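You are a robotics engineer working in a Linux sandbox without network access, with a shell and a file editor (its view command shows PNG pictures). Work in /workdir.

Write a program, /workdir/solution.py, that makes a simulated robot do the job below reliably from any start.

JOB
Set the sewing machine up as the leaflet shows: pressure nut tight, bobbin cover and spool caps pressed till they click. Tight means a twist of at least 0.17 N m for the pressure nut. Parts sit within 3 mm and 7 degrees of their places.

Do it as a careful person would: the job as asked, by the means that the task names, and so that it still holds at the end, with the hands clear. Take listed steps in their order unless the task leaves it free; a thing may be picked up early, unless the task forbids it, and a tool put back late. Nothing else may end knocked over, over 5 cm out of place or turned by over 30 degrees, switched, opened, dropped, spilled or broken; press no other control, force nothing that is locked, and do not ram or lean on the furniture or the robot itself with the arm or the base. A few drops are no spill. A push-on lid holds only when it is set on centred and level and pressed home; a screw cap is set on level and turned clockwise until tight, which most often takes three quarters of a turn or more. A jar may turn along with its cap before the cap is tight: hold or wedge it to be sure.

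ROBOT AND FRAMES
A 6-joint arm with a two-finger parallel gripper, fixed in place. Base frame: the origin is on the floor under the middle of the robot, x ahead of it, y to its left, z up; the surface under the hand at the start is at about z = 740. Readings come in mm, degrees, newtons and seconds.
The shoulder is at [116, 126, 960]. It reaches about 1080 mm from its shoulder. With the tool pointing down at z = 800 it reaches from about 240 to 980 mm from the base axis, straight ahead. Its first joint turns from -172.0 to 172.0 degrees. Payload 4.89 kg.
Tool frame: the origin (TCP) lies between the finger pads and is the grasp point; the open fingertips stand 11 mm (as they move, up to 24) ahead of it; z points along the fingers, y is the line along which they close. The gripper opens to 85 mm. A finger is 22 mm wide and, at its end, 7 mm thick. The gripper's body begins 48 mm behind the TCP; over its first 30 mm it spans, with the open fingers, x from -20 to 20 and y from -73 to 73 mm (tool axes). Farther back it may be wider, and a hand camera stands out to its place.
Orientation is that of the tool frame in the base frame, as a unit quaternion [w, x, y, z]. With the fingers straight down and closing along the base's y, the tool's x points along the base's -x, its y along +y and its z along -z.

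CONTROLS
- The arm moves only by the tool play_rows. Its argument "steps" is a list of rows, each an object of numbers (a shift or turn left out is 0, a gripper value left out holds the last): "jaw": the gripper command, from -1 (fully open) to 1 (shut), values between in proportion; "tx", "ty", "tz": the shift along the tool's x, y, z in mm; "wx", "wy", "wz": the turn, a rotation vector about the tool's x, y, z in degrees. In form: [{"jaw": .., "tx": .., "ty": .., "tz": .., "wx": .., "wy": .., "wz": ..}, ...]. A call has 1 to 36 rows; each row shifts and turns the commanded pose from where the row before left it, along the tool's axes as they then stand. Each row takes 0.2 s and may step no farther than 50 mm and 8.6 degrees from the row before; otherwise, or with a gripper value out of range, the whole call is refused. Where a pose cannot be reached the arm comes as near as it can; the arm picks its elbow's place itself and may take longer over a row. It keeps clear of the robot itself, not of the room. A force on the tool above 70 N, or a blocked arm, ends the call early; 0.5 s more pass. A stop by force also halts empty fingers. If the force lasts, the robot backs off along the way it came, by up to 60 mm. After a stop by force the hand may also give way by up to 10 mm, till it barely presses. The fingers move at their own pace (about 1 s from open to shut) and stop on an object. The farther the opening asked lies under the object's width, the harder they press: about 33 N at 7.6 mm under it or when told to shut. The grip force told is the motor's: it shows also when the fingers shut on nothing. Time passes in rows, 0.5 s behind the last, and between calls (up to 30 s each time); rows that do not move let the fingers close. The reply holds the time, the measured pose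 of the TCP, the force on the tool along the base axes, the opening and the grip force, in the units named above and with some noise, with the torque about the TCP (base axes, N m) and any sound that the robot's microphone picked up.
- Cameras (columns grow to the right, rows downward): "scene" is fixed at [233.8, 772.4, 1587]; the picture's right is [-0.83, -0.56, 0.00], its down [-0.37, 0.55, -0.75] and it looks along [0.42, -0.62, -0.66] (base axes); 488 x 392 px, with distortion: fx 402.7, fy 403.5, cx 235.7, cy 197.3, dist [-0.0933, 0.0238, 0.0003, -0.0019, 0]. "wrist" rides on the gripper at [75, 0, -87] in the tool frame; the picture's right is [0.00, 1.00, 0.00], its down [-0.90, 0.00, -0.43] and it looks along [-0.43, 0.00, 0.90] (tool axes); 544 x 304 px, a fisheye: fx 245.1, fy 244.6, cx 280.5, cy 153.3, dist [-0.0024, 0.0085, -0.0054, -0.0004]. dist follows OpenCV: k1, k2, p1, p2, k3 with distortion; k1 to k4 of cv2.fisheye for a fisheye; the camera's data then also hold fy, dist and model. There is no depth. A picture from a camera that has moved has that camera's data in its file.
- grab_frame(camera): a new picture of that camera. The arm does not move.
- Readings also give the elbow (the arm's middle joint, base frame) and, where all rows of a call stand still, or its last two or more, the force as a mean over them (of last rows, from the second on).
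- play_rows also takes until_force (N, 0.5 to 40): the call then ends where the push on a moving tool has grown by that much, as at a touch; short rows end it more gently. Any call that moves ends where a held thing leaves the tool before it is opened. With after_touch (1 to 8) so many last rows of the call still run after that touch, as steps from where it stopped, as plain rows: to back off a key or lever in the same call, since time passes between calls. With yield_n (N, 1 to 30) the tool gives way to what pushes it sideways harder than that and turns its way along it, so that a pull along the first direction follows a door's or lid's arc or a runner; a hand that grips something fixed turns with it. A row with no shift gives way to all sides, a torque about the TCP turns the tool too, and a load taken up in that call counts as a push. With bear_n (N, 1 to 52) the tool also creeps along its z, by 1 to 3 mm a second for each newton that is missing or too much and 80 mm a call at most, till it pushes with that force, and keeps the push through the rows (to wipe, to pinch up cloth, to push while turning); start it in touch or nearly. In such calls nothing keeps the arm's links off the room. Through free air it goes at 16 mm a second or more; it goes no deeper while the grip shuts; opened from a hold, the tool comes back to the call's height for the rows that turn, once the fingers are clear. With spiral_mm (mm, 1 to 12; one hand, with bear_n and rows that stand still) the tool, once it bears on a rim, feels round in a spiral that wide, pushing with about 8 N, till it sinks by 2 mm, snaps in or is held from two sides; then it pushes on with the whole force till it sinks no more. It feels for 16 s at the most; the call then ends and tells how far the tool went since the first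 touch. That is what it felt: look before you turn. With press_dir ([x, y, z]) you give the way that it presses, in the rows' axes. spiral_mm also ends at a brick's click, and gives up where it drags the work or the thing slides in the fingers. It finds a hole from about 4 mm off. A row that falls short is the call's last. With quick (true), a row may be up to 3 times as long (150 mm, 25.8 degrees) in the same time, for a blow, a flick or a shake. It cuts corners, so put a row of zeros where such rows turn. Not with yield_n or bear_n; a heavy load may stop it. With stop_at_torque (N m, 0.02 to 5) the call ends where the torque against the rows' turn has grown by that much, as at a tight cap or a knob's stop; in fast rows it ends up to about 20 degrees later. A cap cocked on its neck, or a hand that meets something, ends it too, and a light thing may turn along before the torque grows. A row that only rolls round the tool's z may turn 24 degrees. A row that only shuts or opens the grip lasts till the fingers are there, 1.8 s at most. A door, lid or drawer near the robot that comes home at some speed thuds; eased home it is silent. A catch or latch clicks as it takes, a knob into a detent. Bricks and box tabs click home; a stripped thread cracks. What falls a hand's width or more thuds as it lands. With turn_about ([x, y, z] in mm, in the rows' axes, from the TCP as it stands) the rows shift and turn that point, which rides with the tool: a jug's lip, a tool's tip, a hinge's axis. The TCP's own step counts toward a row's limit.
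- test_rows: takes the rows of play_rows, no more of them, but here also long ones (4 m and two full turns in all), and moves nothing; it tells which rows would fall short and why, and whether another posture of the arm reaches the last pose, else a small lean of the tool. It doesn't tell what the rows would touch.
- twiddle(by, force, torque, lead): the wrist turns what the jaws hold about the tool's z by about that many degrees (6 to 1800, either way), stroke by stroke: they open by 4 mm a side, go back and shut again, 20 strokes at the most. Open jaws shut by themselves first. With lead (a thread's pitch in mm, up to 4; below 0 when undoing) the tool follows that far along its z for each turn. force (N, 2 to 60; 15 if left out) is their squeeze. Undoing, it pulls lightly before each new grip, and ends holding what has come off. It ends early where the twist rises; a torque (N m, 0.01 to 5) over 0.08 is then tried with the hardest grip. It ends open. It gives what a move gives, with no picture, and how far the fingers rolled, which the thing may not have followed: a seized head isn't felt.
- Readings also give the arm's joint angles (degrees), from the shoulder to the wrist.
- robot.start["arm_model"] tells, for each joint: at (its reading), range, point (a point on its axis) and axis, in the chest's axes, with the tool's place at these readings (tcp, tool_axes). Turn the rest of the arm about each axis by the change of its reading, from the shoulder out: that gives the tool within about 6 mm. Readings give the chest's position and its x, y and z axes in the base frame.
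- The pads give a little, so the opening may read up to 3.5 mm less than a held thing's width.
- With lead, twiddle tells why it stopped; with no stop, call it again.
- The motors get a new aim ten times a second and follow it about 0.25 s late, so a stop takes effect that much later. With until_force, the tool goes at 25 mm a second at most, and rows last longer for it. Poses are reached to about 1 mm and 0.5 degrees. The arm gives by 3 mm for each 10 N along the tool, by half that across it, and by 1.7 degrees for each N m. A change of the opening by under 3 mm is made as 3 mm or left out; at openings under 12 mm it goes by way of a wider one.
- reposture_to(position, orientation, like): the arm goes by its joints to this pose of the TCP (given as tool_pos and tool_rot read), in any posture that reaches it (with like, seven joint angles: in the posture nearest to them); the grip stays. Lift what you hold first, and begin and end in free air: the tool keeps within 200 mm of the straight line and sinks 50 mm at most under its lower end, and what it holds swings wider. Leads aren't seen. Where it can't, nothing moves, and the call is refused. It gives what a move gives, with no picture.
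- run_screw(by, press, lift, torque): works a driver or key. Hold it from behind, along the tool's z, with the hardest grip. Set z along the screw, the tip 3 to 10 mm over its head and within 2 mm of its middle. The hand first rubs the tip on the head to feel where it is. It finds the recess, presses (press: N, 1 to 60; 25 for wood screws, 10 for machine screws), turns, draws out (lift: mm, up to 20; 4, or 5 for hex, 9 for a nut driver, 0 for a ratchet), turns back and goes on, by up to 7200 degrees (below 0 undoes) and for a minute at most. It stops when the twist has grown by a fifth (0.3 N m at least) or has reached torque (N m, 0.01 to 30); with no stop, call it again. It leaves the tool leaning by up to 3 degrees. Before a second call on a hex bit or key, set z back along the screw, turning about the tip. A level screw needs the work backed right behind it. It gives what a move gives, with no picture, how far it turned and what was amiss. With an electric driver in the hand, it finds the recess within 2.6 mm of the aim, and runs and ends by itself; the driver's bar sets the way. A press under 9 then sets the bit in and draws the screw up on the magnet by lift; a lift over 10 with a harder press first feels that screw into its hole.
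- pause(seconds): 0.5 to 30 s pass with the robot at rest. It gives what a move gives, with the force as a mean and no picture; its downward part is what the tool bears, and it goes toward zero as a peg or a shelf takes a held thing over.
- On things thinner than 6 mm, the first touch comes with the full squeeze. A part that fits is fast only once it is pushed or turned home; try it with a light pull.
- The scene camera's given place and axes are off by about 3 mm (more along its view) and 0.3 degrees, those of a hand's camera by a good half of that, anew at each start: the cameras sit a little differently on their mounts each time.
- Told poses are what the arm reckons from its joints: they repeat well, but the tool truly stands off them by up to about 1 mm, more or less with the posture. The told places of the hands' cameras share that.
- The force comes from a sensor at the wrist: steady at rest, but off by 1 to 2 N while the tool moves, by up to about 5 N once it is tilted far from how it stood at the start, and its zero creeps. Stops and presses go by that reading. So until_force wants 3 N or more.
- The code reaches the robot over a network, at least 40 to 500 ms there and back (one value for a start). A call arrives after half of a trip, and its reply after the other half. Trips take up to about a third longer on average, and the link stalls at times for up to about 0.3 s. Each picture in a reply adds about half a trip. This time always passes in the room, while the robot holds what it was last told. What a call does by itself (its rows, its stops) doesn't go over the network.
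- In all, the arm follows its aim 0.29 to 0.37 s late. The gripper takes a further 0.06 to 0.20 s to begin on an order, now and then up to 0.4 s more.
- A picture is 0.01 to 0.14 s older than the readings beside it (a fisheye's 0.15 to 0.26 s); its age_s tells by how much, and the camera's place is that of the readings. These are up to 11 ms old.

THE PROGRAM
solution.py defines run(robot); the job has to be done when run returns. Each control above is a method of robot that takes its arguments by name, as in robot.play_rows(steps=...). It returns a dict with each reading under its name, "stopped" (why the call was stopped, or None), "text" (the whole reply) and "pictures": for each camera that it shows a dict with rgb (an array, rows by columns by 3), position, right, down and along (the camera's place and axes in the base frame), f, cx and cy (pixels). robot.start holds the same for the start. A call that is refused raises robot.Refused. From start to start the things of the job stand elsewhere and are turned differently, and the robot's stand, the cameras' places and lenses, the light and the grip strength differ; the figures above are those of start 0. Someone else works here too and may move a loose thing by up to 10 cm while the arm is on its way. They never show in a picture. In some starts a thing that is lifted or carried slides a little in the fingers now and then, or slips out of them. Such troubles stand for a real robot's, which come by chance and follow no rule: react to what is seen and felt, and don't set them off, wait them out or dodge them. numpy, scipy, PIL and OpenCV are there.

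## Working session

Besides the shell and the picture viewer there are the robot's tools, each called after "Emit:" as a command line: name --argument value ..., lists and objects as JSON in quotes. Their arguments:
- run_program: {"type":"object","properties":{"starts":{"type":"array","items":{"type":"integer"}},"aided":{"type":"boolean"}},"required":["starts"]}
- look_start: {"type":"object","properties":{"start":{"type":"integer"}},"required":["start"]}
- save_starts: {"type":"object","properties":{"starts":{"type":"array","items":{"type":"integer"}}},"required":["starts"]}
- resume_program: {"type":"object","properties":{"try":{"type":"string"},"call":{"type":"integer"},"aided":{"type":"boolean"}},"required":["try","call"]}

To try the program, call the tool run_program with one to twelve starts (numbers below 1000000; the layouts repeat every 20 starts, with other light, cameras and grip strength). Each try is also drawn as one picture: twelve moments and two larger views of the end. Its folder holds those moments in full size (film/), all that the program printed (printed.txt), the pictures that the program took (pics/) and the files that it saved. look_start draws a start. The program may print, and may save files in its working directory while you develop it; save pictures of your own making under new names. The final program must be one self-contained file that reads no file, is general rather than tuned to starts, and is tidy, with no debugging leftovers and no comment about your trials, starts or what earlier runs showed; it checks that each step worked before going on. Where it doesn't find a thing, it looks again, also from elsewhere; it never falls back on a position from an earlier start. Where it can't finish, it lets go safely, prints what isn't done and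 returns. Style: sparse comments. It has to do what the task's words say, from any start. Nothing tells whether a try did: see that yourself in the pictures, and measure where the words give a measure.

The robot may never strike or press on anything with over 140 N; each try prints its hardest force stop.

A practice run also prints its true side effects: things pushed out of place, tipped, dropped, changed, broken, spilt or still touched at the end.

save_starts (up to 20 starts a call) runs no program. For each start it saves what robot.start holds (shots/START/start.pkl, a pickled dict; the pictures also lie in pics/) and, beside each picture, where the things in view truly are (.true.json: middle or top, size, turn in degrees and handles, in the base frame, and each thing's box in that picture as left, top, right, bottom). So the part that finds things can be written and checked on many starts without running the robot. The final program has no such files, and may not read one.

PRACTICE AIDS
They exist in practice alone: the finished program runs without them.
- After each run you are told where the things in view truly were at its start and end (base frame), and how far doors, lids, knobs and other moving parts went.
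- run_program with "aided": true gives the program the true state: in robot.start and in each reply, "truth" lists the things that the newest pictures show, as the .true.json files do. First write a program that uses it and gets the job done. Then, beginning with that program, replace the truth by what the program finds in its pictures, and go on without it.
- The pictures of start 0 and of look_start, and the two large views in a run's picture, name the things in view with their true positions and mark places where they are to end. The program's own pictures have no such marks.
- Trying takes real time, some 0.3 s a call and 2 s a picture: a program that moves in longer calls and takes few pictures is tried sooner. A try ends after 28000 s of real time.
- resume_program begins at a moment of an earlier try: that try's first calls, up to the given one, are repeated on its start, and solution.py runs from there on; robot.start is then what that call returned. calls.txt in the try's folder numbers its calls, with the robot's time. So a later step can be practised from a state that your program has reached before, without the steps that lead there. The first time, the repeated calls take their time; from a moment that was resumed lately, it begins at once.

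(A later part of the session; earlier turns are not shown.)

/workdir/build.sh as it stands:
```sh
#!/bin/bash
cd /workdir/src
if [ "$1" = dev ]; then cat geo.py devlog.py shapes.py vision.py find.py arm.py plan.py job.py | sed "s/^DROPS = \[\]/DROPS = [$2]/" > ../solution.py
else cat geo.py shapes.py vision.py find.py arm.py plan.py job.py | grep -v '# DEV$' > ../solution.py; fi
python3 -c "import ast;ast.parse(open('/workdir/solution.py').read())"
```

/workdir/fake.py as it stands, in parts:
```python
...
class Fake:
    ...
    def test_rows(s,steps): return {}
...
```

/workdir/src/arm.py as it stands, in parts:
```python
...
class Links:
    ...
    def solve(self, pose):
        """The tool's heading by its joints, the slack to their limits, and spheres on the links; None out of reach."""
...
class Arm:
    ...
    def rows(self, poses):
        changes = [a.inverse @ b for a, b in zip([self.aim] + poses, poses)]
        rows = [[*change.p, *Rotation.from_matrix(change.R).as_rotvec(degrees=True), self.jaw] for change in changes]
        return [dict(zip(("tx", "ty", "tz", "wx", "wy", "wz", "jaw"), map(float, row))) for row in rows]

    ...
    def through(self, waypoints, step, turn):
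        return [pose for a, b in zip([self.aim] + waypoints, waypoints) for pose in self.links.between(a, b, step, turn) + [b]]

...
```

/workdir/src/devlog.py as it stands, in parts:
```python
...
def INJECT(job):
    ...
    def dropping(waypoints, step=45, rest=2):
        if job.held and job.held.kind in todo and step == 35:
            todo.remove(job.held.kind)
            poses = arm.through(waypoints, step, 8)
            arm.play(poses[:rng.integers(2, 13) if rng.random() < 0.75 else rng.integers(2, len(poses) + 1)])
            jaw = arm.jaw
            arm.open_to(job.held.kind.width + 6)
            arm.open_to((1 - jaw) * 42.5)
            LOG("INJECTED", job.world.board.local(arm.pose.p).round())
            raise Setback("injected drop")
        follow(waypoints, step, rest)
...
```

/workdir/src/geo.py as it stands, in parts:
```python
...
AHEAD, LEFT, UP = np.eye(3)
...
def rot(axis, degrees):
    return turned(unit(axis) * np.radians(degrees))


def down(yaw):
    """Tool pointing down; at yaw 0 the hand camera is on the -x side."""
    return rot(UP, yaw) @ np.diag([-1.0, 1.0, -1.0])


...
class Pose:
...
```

View /workdir/v/a.png

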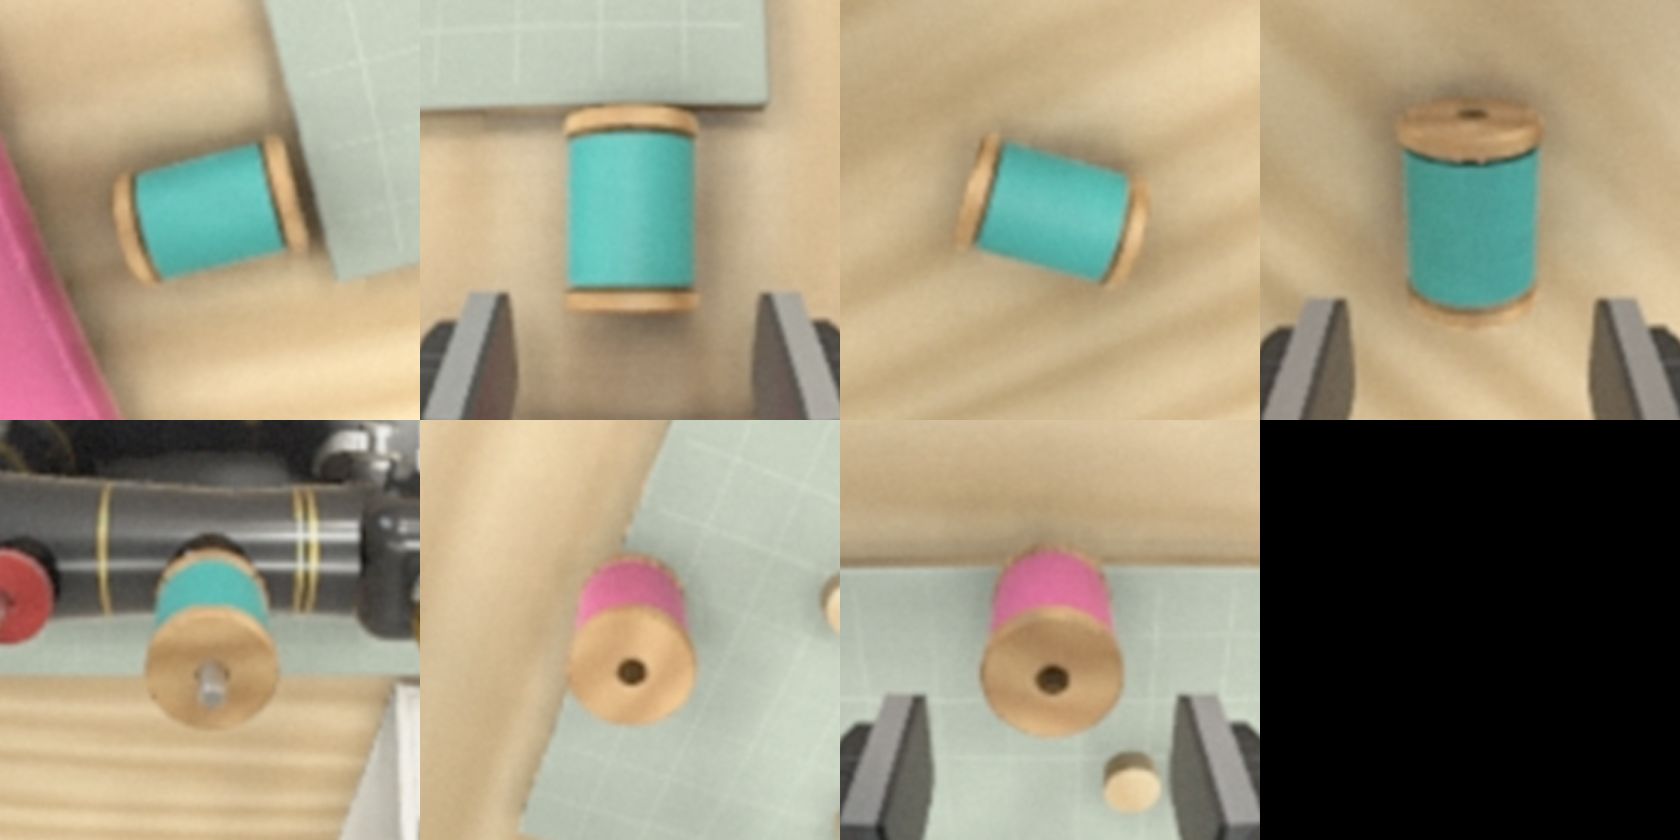

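```bash
cd /workdir && bash build.sh dev '"all"' && grep -n "^DROPS" solution.py
```

```text
170:DROPS = ["all"]
```

Emit:
run_program --starts '[47,56,57,58,59,60]' --aided true

```text
start 47: the program ran to its end; ended at 1707 s after 858 calls; force stops 0; side effects: none; picture: runs/016_start47/film.png
truly, at the start (base frame, mm): bobbin case middle [601.0, 475.0, 757.0], turned 75.0 degrees; full bobbin middle [552.0, 479.0, 756.0], turned 60.0 degrees; empty bobbin middle [504.0, 155.0, 756.0], turned -44.0 degrees; spool pin middle [673.0, -275.0, 786.0], turned -90.0 degrees; spool felt middle [548.0, -135.0, 761.0], turned -90.0 degrees; teal spool middle [689.0, -156.0, 771.0], turned -94.0 degrees; spool pin middle [593.0, -275.0, 786.0], turned -90.0 degrees; spool felt middle [548.0, -205.0, 761.0], turned -90.0 degrees; pink spool middle [639.0, -259.0, 771.0], turned 9.0 degrees; bobbin cover middle [683.0, 508.0, 756.0], turned -40.0 degrees; pressure nut middle [660.0, 374.0, 757.0], turned -129.0 degrees; spool cap middle [640.0, -315.0, 757.0], turned 180.0 degrees; spool cap middle [474.0, -155.0, 753.0], turned -27.0 degrees
truly, at the end (base frame, mm): bobbin case middle [641.0, 237.0, 779.0], turned -20.0 degrees; full bobbin middle [641.0, 237.0, 780.0], turned -47.0 degrees; empty bobbin middle [641.0, -11.0, 973.0], turned -53.0 degrees; presser spring middle [641.0, 169.0, 972.0], turned -123.0 degrees; spool felt middle [572.0, -87.0, 752.0], turned 65.0 degrees; teal spool middle [642.0, 103.0, 996.0], turned 138.0 degrees; pink spool middle [641.0, 45.0, 992.0], turned 59.0 degrees; bobbin cover middle [663.0, 322.0, 756.0], turned -138.0 degrees; pressure nut middle [641.0, 169.0, 989.0], turned 37.0 degrees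; spool cap middle [641.0, 45.0, 1026.0], turned -153.0 degrees; spool cap middle [642.0, 103.0, 1026.0], turned -2.0 degrees; sewing machine middle [633.0, 108.0, 872.0], turned -90.0 degrees; sewing machine board middle [633.0, 110.0, 753.0], turned -90.0 degrees
bobbin case: injected drop
bobbin case: stopped in row 10: the held thing left the tool; the commanded pose is now the measured one
full bobbin: injected drop
bobbin cover: injected drop
bobbin cover: it isn't in the fingers as it should be
bobbin cover: it isn't in the fingers as it should be
bobbin cover: it isn't in the fingers as it should be
bobbin cover: it isn't in the fingers as it should be
bobbin cover: the hand can't get at it
bobbin cover: the hand can't get at it
bobbin cover: the hand can't get at it
GAVE UP no bobbin cover was found within the hand's reach
presser spring: injected drop
pressure nut: the fingers met something on the way
pressure nut: injected drop
empty bobbin: injected drop
spool pin: injected drop
spool felt: injected drop
spool felt: the hand can't get at it
spool felt: the hand can't get at it
GAVE UP no spool felt was found within the hand's reach
teal spool: injected drop
pink spool: injected drop
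spool cap: injected drop
The sewing machine is set up.

start 56: the program ran to its end; ended at 1186 s after 574 calls; force stops 0; side effects: none; picture: runs/016_start56/film.png
truly, at the start (base frame, mm): bobbin case middle [422.0, -353.0, 757.0], turned -152.0 degrees; full bobbin middle [441.0, -303.0, 751.0], turned -150.0 degrees; empty bobbin middle [833.0, -160.0, 756.0], turned 150.0 degrees; presser spring middle [887.0, -273.0, 760.0], turned -143.0 degrees; spool pin middle [282.0, -741.0, 786.0], turned -135.0 degrees; spool felt middle [292.0, -554.0, 761.0], turned -135.0 degrees; teal spool middle [238.0, -808.0, 755.0], turned 140.0 degrees; spool pin middle [225.0, -684.0, 786.0], turned -135.0 degrees; spool felt middle [243.0, -603.0, 761.0], turned -135.0 degrees; pink spool middle [163.0, -642.0, 771.0], turned 33.0 degrees; bobbin cover middle [793.0, -201.0, 762.0], turned 121.0 degrees; pressure nut middle [892.0, -221.0, 757.0], turned 159.0 degrees; spool cap middle [340.0, -765.0, 757.0], turned 5.0 degrees; spool cap middle [221.0, -538.0, 757.0], turned 39.0 degrees; sewing machine middle [524.0, -441.0, 872.0], turned -135.0 degrees
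truly, at the end (base frame, mm): empty bobbin middle [446.0, -532.0, 973.0], turned 121.0 degrees; presser spring middle [572.0, -404.0, 972.0], turned -133.0 degrees; teal spool middle [527.0, -451.0, 996.0], turned 147.0 degrees; pink spool middle [486.0, -492.0, 996.0], turned -5.0 degrees; bobbin cover middle [621.0, -356.0, 793.0], turned 45.0 degrees; pressure nut middle [573.0, -405.0, 989.0], turned -46.0 degrees; spool cap middle [526.0, -452.0, 1026.0], turned 32.0 degrees; spool cap middle [485.0, -492.0, 1026.0], turned 69.0 degrees; sewing machine middle [524.0, -442.0, 872.0], turned -135.0 degrees; sewing machine board middle [525.0, -440.0, 753.0], turned -135.0 degrees
bobbin case: injected drop
full bobbin: injected drop
bobbin cover: injected drop
presser spring: injected drop
pressure nut: injected drop
empty bobbin: injected drop
spool pin: injected drop
spool felt: injected drop
teal spool: injected drop
pink spool: injected drop
spool cap: injected drop
The sewing machine is set up.

start 57: the program ran to its end; ended at 2311 s after 1137 calls; force stops 0; side effects: none; picture: runs/016_start57/film.png
truly, at the start (base frame, mm): bobbin case middle [592.0, -114.0, 757.0], turned -149.0 degrees; full bobbin middle [289.0, -354.0, 756.0], turned 62.0 degrees; empty bobbin middle [496.0, -265.0, 756.0], turned 50.0 degrees; presser spring middle [481.0, -174.0, 760.0], turned -130.0 degrees; spool pin middle [140.0, -741.0, 786.0], turned -135.0 degrees; spool felt middle [151.0, -554.0, 761.0], turned -135.0 degrees; teal spool middle [243.0, -391.0, 771.0], turned 150.0 degrees; spool pin middle [83.0, -684.0, 786.0], turned -135.0 degrees; spool felt middle [101.0, -603.0, 761.0], turned -135.0 degrees; pink spool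 middle [316.0, -765.0, 754.0], turned 39.0 degrees; bobbin cover middle [518.0, -84.0, 754.0], turned -47.0 degrees; pressure nut middle [583.0, -180.0, 757.0], turned -146.0 degrees; spool cap middle [196.0, -699.0, 757.0], turned 85.0 degrees; spool cap middle [190.0, -791.0, 757.0], turned -33.0 degrees
truly, at the end (base frame, mm): empty bobbin middle [304.0, -532.0, 973.0], turned -39.0 degrees; presser spring middle [431.0, -405.0, 972.0], turned 143.0 degrees; spool pin middle [155.0, -778.0, 761.0], turned -162.0 degrees; spool felt middle [194.0, -669.0, 763.0], turned -95.0 degrees; teal spool middle [384.0, -451.0, 996.0], turned 156.0 degrees; pink spool middle [344.0, -494.0, 992.0], turned 46.0 degrees; bobbin cover middle [480.0, -357.0, 793.0], turned -135.0 degrees; pressure nut middle [431.0, -405.0, 989.0], turned -26.0 degrees; spool cap middle [344.0, -492.0, 1021.0], turned 100.0 degrees; spool cap middle [385.0, -451.0, 1026.0], turned -13.0 degrees; sewing machine middle [383.0, -442.0, 872.0], turned -135.0 degrees; sewing machine board middle [384.0, -441.0, 753.0], turned -135.0 degrees
bobbin case: injected drop
full bobbin: injected drop
bobbin cover: injected drop
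presser spring: injected drop
pressure nut: injected drop
empty bobbin: injected drop
spool pin: injected drop
spool pin: the hand can't get at it
spool pin: the hand can't get at it
spool pin: the hand can't get at it
spool pin: the hand can't get at it
GAVE UP no spool pin was found within the hand's reach
spool felt: injected drop
GAVE UP no spool felt was found within the hand's reach
teal spool: injected drop
pink spool: injected drop
spool cap: injected drop
spool cap: no click was heard
GAVE UP no spool cap was found within the hand's reach
The sewing machine is set up.

start 58: the program ran to its end; ended at 1791 s after 1067 calls; force stops 0; side effects: none; picture: runs/016_start58/film.png
truly, at the start (base frame, mm): bobbin case middle [476.0, -199.0, 755.0], turned -8.0 degrees; full bobbin middle [711.0, -369.0, 756.0], turned -102.0 degrees; empty bobbin middle [550.0, -273.0, 756.0], turned 108.0 degrees; presser spring middle [605.0, -317.0, 760.0], turned 12.0 degrees; spool pin middle [140.0, -812.0, 786.0], turned -135.0 degrees; spool felt middle [151.0, -624.0, 761.0], turned -135.0 degrees; teal spool middle [316.0, -764.0, 771.0], turned 53.0 degrees; spool pin middle [84.0, -755.0, 786.0], turned -135.0 degrees; spool felt middle [101.0, -674.0, 761.0], turned -135.0 degrees; pink spool middle [228.0, -477.0, 771.0], turned 175.0 degrees; bobbin cover middle [580.0, -153.0, 756.0], turned -175.0 degrees; pressure nut middle [603.0, -259.0, 757.0], turned 49.0 degrees; spool cap middle [165.0, -509.0, 754.0], turned 105.0 degrees; spool cap middle [60.0, -608.0, 753.0], turned 72.0 degrees; sewing machine middle [383.0, -512.0, 872.0], turned -135.0 degrees; sewing machine board middle [384.0, -511.0, 753.0], turned -135.0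 degrees
truly, at the end (base frame, mm): bobbin case middle [480.0, -427.0, 779.0], turned -112.0 degrees; full bobbin middle [480.0, -427.0, 780.0], turned 136.0 degrees; empty bobbin middle [304.0, -602.0, 973.0], turned 106.0 degrees; presser spring middle [432.0, -475.0, 972.0], turned 17.0 degrees; spool felt middle [202.0, -611.0, 752.0], turned 69.0 degrees; teal spool middle [385.0, -522.0, 996.0], turned -1.0 degrees; pink spool middle [344.0, -563.0, 992.0], turned 138.0 degrees; bobbin cover middle [539.0, -238.0, 756.0], turned 136.0 degrees; pressure nut middle [432.0, -475.0, 989.0], turned 177.0 degrees; spool cap middle [344.0, -563.0, 1026.0], turned 112.0 degrees; spool cap middle [385.0, -522.0, 1026.0], turned 92.0 degrees; sewing machine middle [383.0, -512.0, 872.0], turned -135.0 degrees; sewing machine board middle [384.0, -511.0, 753.0], turned -135.0 degrees
bobbin case: injected drop
full bobbin: injected drop
bobbin cover: injected drop
bobbin cover: the hand can't get at it
bobbin cover: the hand can't get at it
bobbin cover: the hand can't get at it
bobbin cover: the hand can't get at it
bobbin cover: the hand can't get at it
bobbin cover: the hand can't get at it
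bobbin cover: the hand can't get at it
bobbin cover: the hand can't get at it
GAVE UP no bobbin cover was found within the hand's reach
presser spring: injected drop
pressure nut: it isn't in the fingers as it should be
pressure nut: injected drop
empty bobbin: the fingers met something on the way
empty bobbin: the fingers met something on the way
empty bobbin: injected drop
spool pin: injected drop
spool felt: injected drop
spool felt: the hand can't get at it
spool felt: the hand can't get at it
GAVE UP no spool felt was found within the hand's reach
teal spool: injected drop
pink spool: injected drop
spool cap: the arm found no clear way
spool cap: the arm found no clear way
spool cap: the arm found no clear way
spool cap: the arm found no clear way
spool cap: the arm found no clear way
spool cap: the arm found no clear way
spool cap: the arm found no clear way
spool cap: the arm found no clear way
spool cap: the arm found no clear way
spool cap: the arm found no clear way
spool cap: injected drop
spool cap: the arm found no clear way
spool cap: the arm found no clear way
spool cap: the arm found no clear way
spool cap: the arm found no clear way
spool cap: the arm found no clear way
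The sewing machine is set up.

start 59: the program ran to its end; ended at 1308 s after 630 calls; force stops 0; side effects: none; picture: runs/016_start59/film.png
truly, at the start (base frame, mm): bobbin case middle [458.0, -257.0, 757.0], turned -144.0 degrees; full bobbin middle [697.0, -354.0, 756.0], turned -151.0 degrees; empty bobbin middle [655.0, -399.0, 756.0], turned -42.0 degrees; presser spring middle [550.0, -277.0, 760.0], turned -34.0 degrees; spool pin middle [176.0, -776.0, 786.0], turned -135.0 degrees; spool felt middle [186.0, -589.0, 761.0], turned -135.0 degrees; teal spool middle [193.0, -513.0, 771.0], turned -26.0 degrees; spool pin middle [119.0, -720.0, 786.0], turned -135.0 degrees; spool felt middle [137.0, -638.0, 761.0], turned -135.0 degrees; pink spool middle [221.0, -760.0, 771.0], turned 18.0 degrees; bobbin cover middle [560.0, -124.0, 756.0], turned 34.0 degrees; pressure nut middle [756.0, -276.0, 757.0], turned 1.0 degrees; spool cap middle [233.0, -451.0, 757.0], turned 75.0 degrees; spool cap middle [259.0, -624.0, 757.0], turned 51.0 degrees
truly, at the end (base frame, mm): empty bobbin middle [340.0, -568.0, 973.0], turned -104.0 degrees; presser spring middle [467.0, -440.0, 972.0], turned -68.0 degrees; spool felt middle [231.0, -597.0, 752.0], turned -119.0 degrees; teal spool middle [420.0, -486.0, 996.0], turned -57.0 degrees; pink spool middle [380.0, -527.0, 992.0], turned -38.0 degrees; bobbin cover middle [515.0, -392.0, 793.0], turned -135.0 degrees; pressure nut middle [467.0, -440.0, 989.0], turned 149.0 degrees; spool cap middle [379.0, -528.0, 1026.0], turned 75.0 degrees; spool cap middle [420.0, -487.0, 1026.0], turned -2.0 degrees; sewing machine middle [418.0, -477.0, 872.0], turned -135.0 degrees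; sewing machine board middle [419.0, -476.0, 753.0], turned -135.0 degrees
bobbin case: injected drop
full bobbin: injected drop
bobbin cover: injected drop
presser spring: injected drop
pressure nut: injected drop
empty bobbin: injected drop
spool pin: injected drop
spool felt: injected drop
spool felt: the hand can't get at it
spool felt: the hand can't get at it
GAVE UP no spool felt was found within the hand's reach
teal spool: injected drop
pink spool: injected drop
spool cap: injected drop
The sewing machine is set up.

start 60: the program ran to its end; ended at 1937 s after 928 calls; force stops 0; side effects: none; picture: runs/016_start60/film.png
truly, at the start (base frame, mm): bobbin case middle [527.0, 270.0, 757.0], turned 96.0 degrees; full bobbin middle [522.0, 400.0, 756.0], turned -116.0 degrees; empty bobbin middle [596.0, 386.0, 756.0], turned 173.0 degrees; presser spring middle [770.0, 409.0, 760.0], turned 8.0 degrees; spool pin middle [673.0, -325.0, 786.0], turned -90.0 degrees; spool felt middle [548.0, -185.0, 761.0], turned -90.0 degrees; teal spool middle [722.0, -202.0, 771.0], turned -106.0 degrees; spool pin middle [593.0, -325.0, 786.0], turned -90.0 degrees; spool felt middle [548.0, -255.0, 761.0], turned -90.0 degrees; pink spool middle [821.0, -262.0, 754.0], turned -84.0 degrees; bobbin cover middle [678.0, 440.0, 756.0], turned 93.0 degrees; pressure nut middle [762.0, 224.0, 757.0], turned 77.0 degrees; spool cap middle [549.0, -343.0, 757.0], turned 166.0 degrees; spool cap middle [598.0, -226.0, 757.0], turned 178.0 degrees
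truly, at the end (base frame, mm): empty bobbin middle [641.0, -61.0, 973.0], turned 128.0 degrees; presser spring middle [641.0, 119.0, 972.0], turned -7.0 degrees; spool pin middle [710.0, -318.0, 762.0], turned -75.0 degrees; spool felt middle [589.0, -82.0, 792.0], turned 139.0 degrees; teal spool middle [642.0, 53.0, 996.0], turned 166.0 degrees; pink spool middle [776.0, 7.0, 765.0], turned -36.0 degrees; bobbin cover middle [641.0, 187.0, 793.0], turned 90.0 degrees; pressure nut middle [641.0, 119.0, 989.0], turned -96.0 degrees; spool cap middle [804.0, 243.0, 749.0], turned -141.0 degrees; spool cap middle [642.0, 53.0, 1026.0], turned -158.0 degrees; sewing machine middle [633.0, 58.0, 872.0], turned -90.0 degrees; sewing machine board middle [633.0, 60.0, 753.0], turned -90.0 degrees
bobbin case: injected drop
full bobbin: injected drop
bobbin cover: injected drop
presser spring: injected drop
pressure nut: injected drop
empty bobbin: injected drop
spool pin: injected drop
spool pin: the hand can't get at it
spool pin: the hand can't get at it
spool pin: the hand can't get at it
GAVE UP no spool pin was found within the hand's reach
spool felt: injected drop
spool felt: the hand can't get at it
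spool felt: the hand can't get at it
GAVE UP no spool felt was found within the hand's reach
teal spool: injected drop
pink spool: injected drop
spool cap: injected drop
spool cap: the hand can't get at it
spool cap: the hand can't get at it
spool cap: the hand can't get at it
spool cap: the hand can't get at it
spool cap: the hand can't get at it
spool cap: the hand can't get at it
GAVE UP no spool cap was found within the hand's reach
The sewing machine is set up.
```

```bash
cd /workdir && cp -r src bak/src_016
python3 sm.py 016 | sed -E 's/<[0-9]+:SETBACK injected drop>//; s/\{heard: thud[^}]*\}//g; s/<[0-9]+:sweep [^>]*>/w/g; s/<[0-9]+:not there [^>]*>/n/g; s/r720 //g; s/INJECTED/I/; s/SETBACK/SB/g; s/the arm found no clear way/noway/g; s/<[0-9]+:no way[^>]*>//g; s/ z[-+][0-9.]+ / /g; s/ +/ /g' | cut -c1-420
```

```text
== 016_start47
[33] boca s0.85 s0.83 <49:I [-35. 362. 120.]> s0.87 s0.83 {pped in row 10: the held thing left the tool} <64:SB stopped in row 10: the held thing left the tool; the commanded> n s0.86 s0.82 h0.38 low31.17 in0.56/+0.0
[86] fubo s0.83 s0.79 <102:I [-85. 366. 120.]> s0.82 s0.78 h0.73 low32.12 in0.67/+0.5
[125] boco s0.83 s0.82 <141:I [ 17. 199. 138.]> n w w w w n s0.53/24° n s0.52/24° n s0.58/22° s0.63/24° STAGE <177:SB it isn't in the fingers as it should be> s0.61/21° s0.63/23° STAGE <189:SB it isn't in the fingers as it should be> s0.57/20° s0.64/22° STAGE <201:SB it isn't in the fingers as it should be> s0.69/12° s0.62/14° STAGE <213:SB it isn't in the fingers as it should be> s0.72/6° s0.65/172° <221:NOPLAN> w s
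[353] prsp s0.55 s0.50 <368:I [ 93. 214. 121.]> s0.54 s0.46 h0.25 low212.81 in0.37/+0.0
[391] prnu s0.88 s0.84 STAGE T <400:SB the fingers met something on the way> s0.88 s0.84 STAGE <417:I [-47. 266. 49.]> s0.88 s0.86 h0.71 low239.71 {tight} r161 {tight} r24 in0.70/+1.0
[451] embo s0.83 s0.74 <467:I [-129. 44. 215.]> s0.84 s0.74 h0.46 low215.52 T pre-0.04
[497] sppi s0.66 s0.68 <512:I [ 40. -385. 350.]> s0.60 s0.59 h0.26 T <532:hemmed False 225.54> <532:slid 4.54> {the tool went since the first touch: [-2.4, -1.2, -2.1]} <536:spiral False 218.9> h0.26 T <544:hemmed False 232.8> <544:slid 11.8> {k and bears again, or is held from two sides} {the tool went since the first touch: [-1.7, -1.6, -15.7]} <546:spiral True 205.3> low203.5 T pre-0.28
[558] sppi s0.42 <560:gone pink spool [ 591.69 -236.07 771.3 0.73]> s0.48 h0.38 low201.72 T pre-0.27
[586] spfe s1.05 s1.01 <601:I [ -60. -185. 305.]> s0.81 s0.81 <608:NOPLAN> s1.04 s1.03 h0.75 low224.6 in0.87/+1.0
[630] spfe w s0.82 s0.77 <639:NOPLAN> w w w w w w w w w w w w w w w w w w w w w <708:GAVEUP>
[712] tesp s0.67 s0.67 {pped in row 11: the held thing left the tool} <727:I [ 56. -267. 350.]> n s0.70 s0.71 h0.68 low226.12 in0.78/-1.0
[750] pisp s0.76 s0.76 <766:I [ -43. -346. 300.]> s0.76 s0.75 h0.64 low226.58 in0.60/-1.0
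[789] spca s0.74/28° s0.74/28° STAGE <805:I [-141. -313. 53.]> s0.83 s0.79 h0.24 SNAP low266.89 in0.72/+2.0
 pic 193 cpu 154
== 016_start56
[33] boca s0.82 s0.81 <49:I [-139. -12. 126.]> s0.78 s0.80 h0.30 low31.35 in0.56/+0.0
[72] fubo s0.71/39° s0.68/44° STAGE <88:I [-168. 37. 120.]> s0.81 s0.80 h0.58 low32.52 in0.71/+0.0
[111] boco s0.54 s0.78/14° s0.78/14° STAGE <130:I [-75. 364. 53.]> s0.85 s0.80 h0.56 T SNAP low33.66 in0.81/-0.5
[154] prsp s0.50 s0.50 <170:I [138. 373. 119.]> s0.48 s0.49 h0.25 low212.79 in0.43/+0.5
[193] prnu s0.82 s0.82 <209:I [ 87. 354. 149.]> s0.81 s0.82 h0.64 low240.29 {tight} r171 {tight} r0 in0.71/+1.0
[241] embo s0.83 s0.76 <257:I [ 19. 416. 300.]> s0.82 s0.74 h0.43 low215.82 T pre-0.68
[287] sppi s0.33 s0.46 <303:I [ -40. -386. 350.]> s0.40 s0.48 h0.18 low204.15 T pre-0.62
[361] spfe s1.05 s1.02 <376:I [ -60. -167. 312.]> n s0.79 s0.82 h0.71 low224.43 in0.86/+1.0
[421] tesp s0.67/90° s0.67/90° <437:I [ -13. -343. 320.]> s0.62/90° s0.64/90° s0.65/90° h0.65 low225.11 in0.70/+1.0
[464] pisp s0.75 s0.75 <480:I [-114. -401. 215.]> s0.75 s0.73 h0.66 low226.31 in0.62/+1.0
[504] spca s0.79 s0.75 <520:I [ 98. -362. 208.]> s0.83 s0.78 h0.45 SNAP low266.97 in0.66/+1.0
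 pic 114 cpu 74
== 016_start57
[33] boca s0.87 s0.85 <49:I [-89. 377. 120.]> s0.87 s0.83 h0.36 low31.24 in0.63/+0.0
[71] fubo s0.77 s0.77 <87:I [-131. -3. 230.]> s0.69 s0.75 h0.50 low32.53 in0.63/-0.5
[110] boco s0.80/18° <113:gone presser spring [ 481.42 -173.25 759.32 0.58]> s0.83/20° STAGE <126:I [-100. 391. 53.]> s0.84 s0.78 h0.46 T T SNAP low33.88 in0.79/+0.0
[150] prsp s0.54 s0.53 <166:I [-122. 257. 119.]> s0.40/90° s0.36/90° s0.35/90° s0.30/90° w s0.35/90° s0.38/90° s0.33/90° s0.31/90° s0.29/90° h0.24 T T T <215:hemmed True 246.81> <215:slid 5.81> low212.9 in0.40/+0.5
[220] prnu s0.83 s0.82 <236:I [-44. 326. 215.]> s0.84 s0.83 h0.75 low239.66 {tight} r124 {tight} r18 in0.72/+0.0
[270] embo s0.77 s0.73 <286:I [-47. 203. 300.]> s0.69 s0.71 h0.50 low215.88 T pre-0.15
[315] sppi s0.56 s0.52 <331:I [ 38. -385. 350.]> s0.33/90° n s0.31/90° n s0.41/90° s0.53 s0.47 h0.27 low204.56 T pre-0.17
[372] sppi w w w n s0.27/90° n s0.37/90° s0.30/90° <390:NOPLAN> w s0.24/90° w n n s0.35/90° n s0.32/90° n n s0.35/90° n s0.35/90° n w w w w w n n s0.47/90° s0.37/90° <470:NOPLAN> s0.38/90° n s0.57/90° s0.43/90° <479:NOPLAN> w w w w n s0.25/90° n s0.36/90° s0.30/90° <501:NOPLAN> w n n s0.28/90° w w w w w n n s0.31/90° n s0.40/90° n w w n n <613:GAVEUP>
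[618] spfe s1.05 s1.03 <633:I [ -63. -185. 305.]> n s1.05 s1.03 h0.72 low224.22 in0.85/+0.5
[659] spfe w w w w w w w w w w w w w w w w w w w w w w <730:GAVEUP>
[734] tesp s0.63 s0.64 <749:I [-80. -40. 317.]> s0.75 s0.76 h0.60 low224.8 in0.72/-1.0
[772] pisp s0.71/90° s0.72/90° <788:I [ 193. -278. 214.]> n s0.76/90° s0.75/90° STAGE T s0.72/90° s0.66/90° s0.71/90° s0.74/90° STAGE T s0.72/90° s0.68/90° s0.64/90° s0.66/90° s0.68/90° s0.70/90° STAGE T s0.71/90° s0.66/90° s0.68/90° STAGE T s0.73/90° s0.71/90° s0.68/90° s0.69/90° STAGE T s0.73/90° s0.71/90° s0.67/90° s0.69/90° STAGE T s0.73/90° s0.70/90° h0.47 z-0.7*(0.50) low226.74 in0.64/+1.0
[942] spca s0.81 s0.78 <958:I [ 110. -384. 208.]> s0.82 s0.78 h0.44 SNAP low267.93 in0.76/-0.5
[982] spca s0.61 s0.55 h0.35 low261.66 in0.67/-1.0 pre-3.88 pre-3.58 n w w n s0.46/118° n w w w n s0.43/29° n s0.43/180° w w w w w n s0.41/116° n n n s0.43 w w w w w n w w w w w w w <1129:GAVEUP>
 pic 254 cpu 225
== 016_start58
[33] boca s0.64/38° s0.74/39° STAGE <49:I [-146. 281. 52.]> s0.80 s0.79 h0.36 low31.1 in0.64/+0.0
[71] fubo s0.81 s0.78 <87:I [126. 331. 120.]> s0.80 s0.78 h0.49 low32.67 in0.69/-0.5
[110] boco s0.81 s0.76 <126:I [-79. 307. 127.]> s0.65 s0.65/168° <133:NOPLAN> w s0.64/168° s0.65/166° <142:NOPLAN> w n w w s0.48 s0.65 <160:NOPLAN> s0.46 n s0.43 n s0.43/156° s0.60 <172:NOPLAN> w n s0.45 s0.53 <181:NOPLAN> s0.66 w w w w s0.48 n s0.43 s0.60 <208:NOPLAN> n s0.48/156° s0.69 <214:NOPLAN> w n w w w s0.49 s0.61 <237:NOPLAN> w w s0.52 n w w w w w n w w <273:GAVEUP>
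[278] prsp s0.45 s0.45 <293:I [ 20. 294. 120.]> s0.36/90° s0.41/90° h0.21 low213.95 in0.38/-0.5
[317] prnu s0.85 s0.82 <327:SB it isn't in the fingers as it should be> n s0.86 s0.83 <345:I [-19. 348. 150.]> s0.82 s0.82 h0.69 low239.98 {tight} r172 {tight} r1 in0.66/+0.5
[378] embo s0.77 s0.66 T <387:SB the fingers met something on the way> s0.73 s0.70 T <397:SB the fingers met something on the way> s0.77 s0.66 <414:I [-48. 285. 301.]> s0.77 s0.69 h0.39 T low216.62 T pre0.02
[445] sppi s0.55 s0.49 <460:I [ 5. -315. 363.]> s0.41 s0.40 h0.33 low203.84 T pre-0.12
[519] spfe s1.04 s1.03 <534:I [ -61. -166. 311.]> n s0.77 s0.77 <541:NOPLAN> s1.04 s1.02 h0.79 low224.25 in0.86/+0.0
[563] spfe w s0.70 s0.74 <572:NOPLAN> w w w w w w w w w w w w w w w w w w w w w <640:GAVEUP>
[644] tesp s0.63 s0.64 <660:I [ 84. -145. 317.]> n s0.56/90° s0.63/90° h0.56 low227.48 in0.72/+0.0
[685] pisp s0.70 s0.71 <701:I [-134. -85. 300.]> s0.69 s0.72 h0.62 low227.06 in0.61/-1.0
[724] spca s0.73/26° <736:SB noway> s0.79/27° <753:SB noway> s0.75/24° <770:SB noway> s0.76/26° <787:SB noway> s0.76/24° <804:SB noway> s0.77/30° <821:SB noway> s0.78/25° <838:SB noway> s0.79/25° <855:SB noway> s0.77/25° <872:SB noway> s0.77/26° <889:SB noway> s0.79/28° s0.76/27° STAGE <911:I [-141. -330. 52.]> s0.78 s0.77 h0.36 SNAP low267.31 in0.68/+0.0
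[936] spca s0.69/38° <947:SB noway> s0.79/38° <964:SB noway> s0.68/35° <981:SB noway> s0.74/37° <998:SB noway> s0.72/35° <1015:SB noway> s0.69/36° s0.71/39° s0.75/39° STAGE T s0.81 s0.78 h0.29 SNAP low267.16 in0.68/-0.5
 pic 201 cpu 203
== 016_start59
[33] boca s0.81 s0.82 <49:I [-132. 181. 120.]> s0.80 s0.82 h0.36 T T T <71:hemmed True 32.83> low31.83 in0.64/+0.0
[76] fubo s0.78 s0.76 <92:I [106. 285. 121.]> s0.78 s0.78 h0.49 low32.92 in0.66/+0.0
[114] boco s0.82 s0.79 <130:I [-109. 290. 126.]> s0.88 s0.79 h0.51 T SNAP low33.4 in0.80/+0.0
[154] prsp s0.53 s0.51 <170:I [-48. 234. 119.]> s0.47 s0.49 h0.33 low212.97 in0.40/+0.5
[193] prnu s0.82 s0.81 <209:I [ 81. 321. 152.]> s0.85 s0.83 h0.73 low239.62 {tight} r171 {tight} r0 in0.73/+1.5
[243] embo s0.73 s0.81 <259:I [118. 224. 215.]> s0.72 s0.70 h0.07 low214.76 T pre-0.41
[288] sppi s0.42 s0.45 <304:I [ 39. -384. 350.]> s0.46 s0.48 h0.28 low202.23 T pre-0.64
[362] spfe s1.05 s1.03 <377:I [ -60. -166. 313.]> n s0.82 s0.81 <384:NOPLAN> s1.05 s1.02 h0.77 low224.22 in0.86/+1.0
[406] spfe w s0.80 s0.73 <415:gone spool cap [ 119.28 -429.46 747.21 0.22]> <415:NOPLAN> w w w w w w w w w w w w w w w w w w w w w <480:GAVEUP>
[485] tesp s0.69 s0.68 <500:I [-62. -96. 280.]> s0.75 s0.74 h0.64 z+0.7*(0.65) low227.17 in0.72/-1.0
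[523] pisp s0.76 s0.75 <539:I [ 61. -340. 300.]> n s0.78/90° s0.76/90° h0.68 low224.58 in0.63/-1.0
[563] spca s0.79 s0.77 <579:I [ -25. -236. 202.]> s0.77 s0.73 h0.54 SNAP low266.49 in0.75/+0.5
 pic 133 cpu 102
== 016_start60
[33] boca s0.86 s0.82 <49:I [-111. 211. 120.]> s0.86 s0.83 h0.40 low30.26 in0.61/+0.0
[71] fubo s0.83 s0.78 <87:I [-115. 337. 120.]> s0.81 s0.77 h0.73 low33.03 in0.72/+0.0
[109] boco s0.81 s0.76 <125:I [ 36. 318. 126.]> s0.86 s0.82 h0.44 T SNAP low34.0 in0.80/+0.0
[149] prsp s0.45 s0.41 <165:I [138. 349. 120.]> s0.50 s0.45 h0.21 low213.27 in0.39/-0.5
[188] prnu s0.86 s0.81 STAGE <204:I [103. 316. 49.]> s0.87 s0.85 h0.73 low240.26 {tight} r171 {tight} r0 in0.70/+0.5
[237] embo s0.86 s0.75 <253:I [-37. 326. 300.]> s0.87 s0.71 h0.41 low215.75 T pre-0.75
[284] sppi s0.52 s0.46 <299:I [ 38. -385. 351.]> n s0.31/90° n s0.39/90° n s0.52 s0.46 h0.25 low202.76 T pre-0.89
[338] sppi w n s0.31/90° n s0.34/90° n n s0.38/90° n s0.36/90° n w w w w n s0.39/90° n s0.26/90° n n n w w w s0.31/90° s0.29/90° <402:NOPLAN> w w s0.23/90° s0.30/90° <415:NOPLAN> n w w w n s0.23/90° n w w s0.25/90° n s0.27/90° n s0.45/90° n s0.25/90° s0.36/90° <457:NOPLAN> n w w w w s0.27/90° w n s0.36/90° n w n w <496:GAVEUP>
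[500] spfe s1.05 s1.03 <516:I [ -45. -114. 283.]> n s0.54/39° s0.63/41° <523:NOPLAN> s1.05 s1.03 h0.74 low224.66 in0.83/-0.5
[545] spfe w s0.52/41° s0.62/44° <554:NOPLAN> w w w w w w w w w w w w w w w w w w w w w <619:GAVEUP>
[623] tesp s0.67 s0.67 <639:I [ 69. -198. 312.]> s0.71 s0.73 h0.69 low227.19 in0.77/-1.0
[663] pisp s0.71/90° s0.71/90° <679:I [ 199. -321. 214.]> n w s0.66/90° s0.75/90° h0.66 low225.1 in0.52/-1.0
[708] spca s0.80 s0.76 <724:I [ -35. -285. 177.]> s0.82 s0.76 h0.46 SNAP low266.24 in0.73/+3.0 in0.70/+3.0 T pre-0.89
[762] spca s0.80 s0.79 h0.47 low261.66 in-0.26/+0.0 in-0.27/-1.0 n w w w w w n s0.57/117° s0.51/118° <813:NOPLAN> n s0.65/121° s0.55/120° <819:NOPLAN> w s0.63/123° s0.57/120° <828:NOPLAN> w w w w n n n s0.68/122° s0.58/120° <852:NOPLAN> w w w w w n s0.51/102° n s0.61/119° s0.55/120° <881:NOPLAN> n w w w w w n s0.65/121° s0.56/120° <906:NOPLAN> n s0.43 n w w <920:GAVEUP>
 pic 230 cpu 219
```

```bash
cd /workdir
cat > lg.sh <<'E'
#!/bin/bash
# lg.sh RUN FROM TO : log lines between two calls
awk -v a=$2 -v b=$3 '/^   \.[0-9]+ /{c=substr($1,2)+0} c>=a&&c<=b' /workdir/runs/$1/log.txt | sed -E 's/ +/ /g; s/ cpu [0-9]+//' | cut -c1-${4:-150}
E
chmod +x lg.sh; ./lg.sh 016_start58 724 760; ./lg.sh 016_start58 890 906; echo; ./lg.sh 016_start58 380 388; ./lg.sh 016_start58 396 397;  ./lg.sh 016_start58 404 409; echo; ./lg.sh 016_start47 394 401;  ./lg.sh 016_start47 407 412; echo; ./lg.sh 016_start47 519 548
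```

```text
 .724 t1427 [343.9, -562.5, 1072.7] F [-0.6, -0.7, -0.8] w 85.1 0.1 
 pic 169
 > machine [ 0.11 -0.09] [ 0.53 -0.47 0.06]
 > seated pink spool [ 343.6 -562.6 995.9] tilt 0.0 score 0.61 -1.0 TRUE off [ 0.4 -0.4 -3.9] tilt 0
 > STEP spool cap
 .727 t1434 [61.8, -610.5, 820.7] F [-0.3, -0.8, -0.8] w 85.1 0.0 
 .728 t1435 [59.7, -608.0, 821.9] F [0.0, -0.8, -0.5] w 85.1 0.1 
 pic 170
 > seen spool cap [ 59.2 -607.4 752.1] tilt 25.6 score 0.73 TRUE off [-0.2 -0.6 0.9] tilt 27
 .736 t1441 [59.8, -608.0, 821.9] F [0.1, -1.0, -0.8] w 28.4 0.1 
 > no way [-188.9 -295.63 59.96]
 > no way [-188.9 -295.63 59.96]
 > SETBACK the arm found no clear way
 .743 t1444 [59.7, -608.0, 821.9] F [-0.2, -0.5, -0.6] w 28.4 0.0 
 .745 t1448 [59.0, -607.9, 821.7] F [-0.5, -0.7, -0.6] w 85.1 0.0 
 pic 171
 > seen spool cap [ 59.2 -607.3 752. ] tilt 27.0 score 0.79 TRUE off [-0.2 -0.7 1. ] tilt 27
 .753 t1454 [59.0, -607.9, 821.7] F [-0.1, -0.6, -0.9] w 28.4 0.0 
 > no way [-190.33 -295.59 59.19]
 > no way [-190.33 -295.59 59.19]
 > SETBACK the arm found no clear way
 .760 t1456 [59.0, -607.9, 821.7] F [-0.2, -0.7, -0.2] w 28.4 0.1 
 .896 t1569 [59.3, -608.2, 821.5] F [-0.3, -0.5, -0.4] w 27.7 0.1 
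 .898 t1573 [58.9, -607.1, 822.7] F [-0.7, -0.7, -0.5] w 85.1 0.1 
 pic 180
 > seen spool cap [ 59. -607.3 752.6] tilt 27.6 score 0.79 TRUE off [ 0. -0.7 0.4] tilt 27
 .901 t1579 [53.3, -599.6, 818.8] F [-0.2, -0.6, -0.3] w 27.7 0.1 
 pic 181
 > seen spool cap [ 59. -607.2 752.4] tilt 27.0 score 0.76 TRUE off [ 0. -0.8 0.6] tilt 27
 > plan [ -3.76 0. 31.52 0. 160. 0. ] 28 False 7.13
 .903 t1583 [54.1, -600.3, 817.7] F [-1.2, -0.4, -0.6] w 27.7 0.1 
 .904 t1586 [57.3, -603.9, 776.8] F [-0.4, -0.5, -0.9] w 27.7 0.0 
 .905 t1588 [57.3, -603.9, 777.0] F [-0.2, -0.9, -0.9] w 13.9 26.2 
 pic 182

 .381 t798 [549.4, -274.2, 823.7] F [-0.1, -0.1, 0.1] w 85.1 0.1 
 pic 98
 > seen empty bobbin [ 551.2 -274.5 755.2] tilt 0.0 score 0.77 TRUE off [0.8 0.5 0.8] tilt 0
 .384 t802 [551.5, -275.4, 816.5] F [0.0, -1.2, -0.3] w 34.6 0.0 
 pic 99
 > seen empty bobbin [ 551.3 -274.2 755.2] tilt 0.0 score 0.66 TRUE off [0.7 0.2 0.8] tilt 0
 > plan [ 0. 0. 24.9 0. 180. 0. ] 34.6 True 0.0
 .386 t804 [552.1, -274.1, 816.6] F [-0.9, -1.2, -1.1] w 34.6 0.1 
 .387 t808 [552.1, -274.1, 777.0] F [-0.2, -0.7, -0.6] w 34.6 0.0 stopped in row 13: touch 
 > SETBACK the fingers met something on the way
 .388 t809 [552.1, -274.1, 777.0] F [0.0, -1.3, -0.6] w 34.6 0.1 
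 .396 t820 [552.3, -274.5, 816.3] F [0.3, -0.4, -1.3] w 34.3 0.0 
 .397 t824 [552.4, -274.5, 777.0] F [-0.5, -0.3, -0.8] w 34.3 0.0 stopped in row 13: touch 
 > SETBACK the fingers met something on the way
 .404 t835 [551.5, -274.1, 816.0] F [0.1, 0.3, -0.5] w 34.6 0.0 
 pic 103
 > seen empty bobbin [ 551.6 -274.2 755.2] tilt 0.0 score 0.66 TRUE off [0.4 0.2 0.8] tilt 0
 > plan [ 0. 0. 24.9 0. 180. 0. ] 34.6 True 0.0
 .406 t837 [551.7, -275.4, 816.1] F [-0.4, 0.0, -0.6] w 34.6 0.1 
 .407 t840 [551.8, -275.0, 773.9] F [-0.8, 0.1, -0.8] w 34.6 0.1 
 .408 t842 [551.8, -275.0, 774.1] F [-0.3, 0.1, 0.0] w 20.5 17.3 
 pic 104

 .394 t667 [661.2, 373.3, 826.3] F [-0.7, 0.1, 0.3] w 85.3 0.1 
 pic 102
 > seen pressure nut [660.2 374.2 756.8] tilt 0.0 score 0.88 TRUE off [-0.2 -0.2 0.2] tilt 0
 .397 t672 [670.0, 379.2, 818.0] F [-0.6, 0.1, 0.4] w 38.9 0.0 
 pic 103
 > seen pressure nut [660.1 374.3 756.8] tilt 0.0 score 0.84 TRUE off [-0.1 -0.3 0.2] tilt 0
 > plan [ -1.72 0. 26.92 0. 169. 0. ] 38.8 False 11.0
 .399 t675 [670.6, 380.5, 817.3] F [-0.7, 0.7, -0.1] w 38.9 0.0 
 .400 t678 [664.3, 376.6, 778.7] F [-0.5, 0.8, 0.5] w 39.2 0.1 stopped in row 13: touch 
 > SETBACK the fingers met something on the way
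 .401 t680 [664.3, 376.6, 778.8] F [-1.0, 0.4, 0.2] w 38.9 0.0 
 .407 t691 [668.8, 381.7, 817.6] F [-0.9, 0.3, 0.1] w 38.9 0.2 
 pic 105
 > seen pressure nut [660.3 374.5 756.8] tilt 0.0 score 0.84 TRUE off [-0.3 -0.5 0.2] tilt 0
 > plan [ -1.72 0. 26.92 0. 169. 0. ] 38.8 False 11.0
 .409 t694 [668.6, 383.0, 817.5] F [-1.0, 0.6, 0.1] w 38.9 0.1 
 .410 t698 [663.5, 377.1, 776.5] F [-0.8, -0.1, 0.0] w 38.9 0.0 
 .411 t700 [663.7, 377.0, 777.0] F [-0.7, 0.0, -0.2] w 24.8 25.1 
 pic 106

 .519 t1064 [674.0, -274.7, 854.9] F [-0.9, 1.1, -0.2] w 20.0 0.2 
 pic 123
 > seen spool pin [ 672.9 -275.1 785.8] tilt 0.0 score 0.59 TRUE off [0.1 0.1 0.2] tilt 0
 > plan [ 0. 0. 63.45 0. 180. 0. ] 20 True 0.03
 .521 t1066 [672.9, -274.6, 855.8] F [-0.3, 0.6, -0.4] w 20.0 0.1 
 .522 t1069 [673.5, -275.1, 813.9] F [-0.2, 1.0, 0.1] w 20.0 0.1 
 .523 t1071 [673.5, -275.1, 813.8] F [-0.3, 1.1, 0.3] w 5.7 29.8 
 pic 124
 .525 t1073 [673.3, -275.1, 838.3] F [-0.1, 0.5, -0.6] w 5.7 30.4 
 .527 t1080 [641.3, 103.0, 1056.2] F [-0.7, 0.9, -0.5] w 5.7 30.4 
 pic 125
 > held 0 spool pin [ 641.3 103.5 1028.7] tilt 0.4 score 0.26 TRUE off [ -0.4 -0.5 -18.7] tilt 0
 > held z spool pin [ 641.3 103.5 1029.9] tilt 0.4 score 0.16 [ 0. -0.09 1.15] 0.14 TRUE off [ -0.4 -0.5 -19.9] tilt 0
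 > machine [0.16 0.26] [0.15 0.3 0.13]
 .529 t1081 [641.4, 103.1, 1056.1] F [-0.7, 1.0, -0.2] w 5.7 30.1 
 .530 t1086 [641.9, 103.0, 1039.1] F [0.0, 0.5, 0.8] w 5.7 30.3 stopped in row 19: touch 
 .531 t1088 [640.9, 104.8, 1039.3] F [1.8, -1.8, 0.4] w 5.7 30.7 
 .532 t1090 [641.7, 103.2, 1039.2] F [-1.1, 0.6, -0.6] w 5.7 29.8 
 > hemmed False 225.54
 > slid 4.54
 .533 t1107 [639.4, 102.0, 1037.2] F [0.5, 1.8, 8.9] w 5.9 30.4 {'the tool went since the first touch': [-2.4, -1.2, -2.1]}
 .534 t1108 [638.6, 102.0, 1037.1] F [1.4, 0.9, -0.5] w 5.9 30.2 
 .535 t1111 [637.9, 103.3, 1037.1] F [1.3, -1.4, -0.5] w 5.9 30.9 
 .536 t1112 [638.1, 102.0, 1037.1] F [0.3, 2.3, -0.2] w 5.9 30.4 
 > spiral False 218.9
 .537 t1114 [638.5, 101.7, 1061.1] F [-0.6, 0.2, -0.6] w 5.9 30.6 
 .539 t1116 [639.6, 102.4, 1061.2] F [-0.5, 0.4, -0.6] w 5.9 29.9 
 pic 126
 > held 0 spool pin [ 639.3 102.7 1028.8] tilt 0.1 score 0.26 TRUE off [ 1.8 -0.2 -11.8] tilt 3
 > held z spool pin [ 639.3 102.7 1030. ] tilt 0.1 score 0.21 [0. 0.05 1.19] 0.13 TRUE off [ 1.8 -0.2 -13. ] tilt 3
 > machine [-0.1 0.1] [-0.08 0.09 0.06]
 .541 t1117 [641.8, 103.3, 1060.9] F [-0.2, 0.5, -0.8] w 5.9 29.9 
 .542 t1120 [642.0, 103.3, 1050.9] F [0.1, 1.0, 0.4] w 5.9 30.4 stopped in row 12: touch 
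 .543 t1123 [641.2, 106.5, 1051.0] F [-0.1, 0.0, -0.1] w 5.9 29.9 
 .544 t1125 [641.7, 103.8, 1051.0] F [0.0, 1.1, -0.8] w 5.9 30.6 
 > hemmed False 232.8
 > slid 11.8
 .545 t1143 [639.7, 102.2, 1035.3] F [0.1, 1.1, 0.9] w 5.9 29.6 stopped in row 3: it sank and bears again, or is held from two sides {'the tool went s
 .546 t1144 [639.7, 102.2, 1035.3] F [-0.2, 1.0, 0.3] w 5.9 30.5 
 > spiral True 205.3
 .547 t1146 [641.1, 102.8, 1033.5] F [-0.2, 1.7, 18.6] w 5.7 29.9 
 .548 t1148 [641.1, 102.8, 1033.5] F [-0.2, 1.1, 0.3] w 5.7 30.3 
 > lowered 203.5
```

```bash
cd /workdir && cat > src/x3.py <<'E'


def run(robot):
    import re
    arm = Arm(robot)
    rng = np.random.default_rng(int(robot.start["pictures"]["scene"]["cx"] * 100))
    out = []
    print(robot.start["arm_model"]["range"])
    while len(out) < 450:
        b, r = rng.uniform(-95, 95), rng.uniform(380, 1000)
        z = rng.choice([790, 830, 1050])
        lean = rng.uniform(0, 55 if z < 900 else 92)
        R = rot(rot(UP, rng.uniform(0, 360)) @ LEFT, lean) @ down(rng.uniform(0, 360))
        tool = Pose(rot(UP, b) @ [r, 0, z], R)
        s = arm.links.solve(tool)
        if not s or s[1] < 4:
            continue
        mid = Pose(rot(UP, b) @ [650, 0, 1100], down(s[0]))
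        text = robot.test_rows(steps=arm.rows(arm.through([mid, tool], 120, 25)[:36]))["text"]
        out.append((tool.p, tool.R, text, len(arm.through([mid, tool], 120, 25))))
    pickle.dump((out, robot.start), open("reach.pkl", "wb"))
    print(sum("fall short" in o[2] for o in out))
E
cd src && cat geo.py devlog.py shapes.py vision.py arm.py x3.py > ../solution.py
```

```text
(no output)
```

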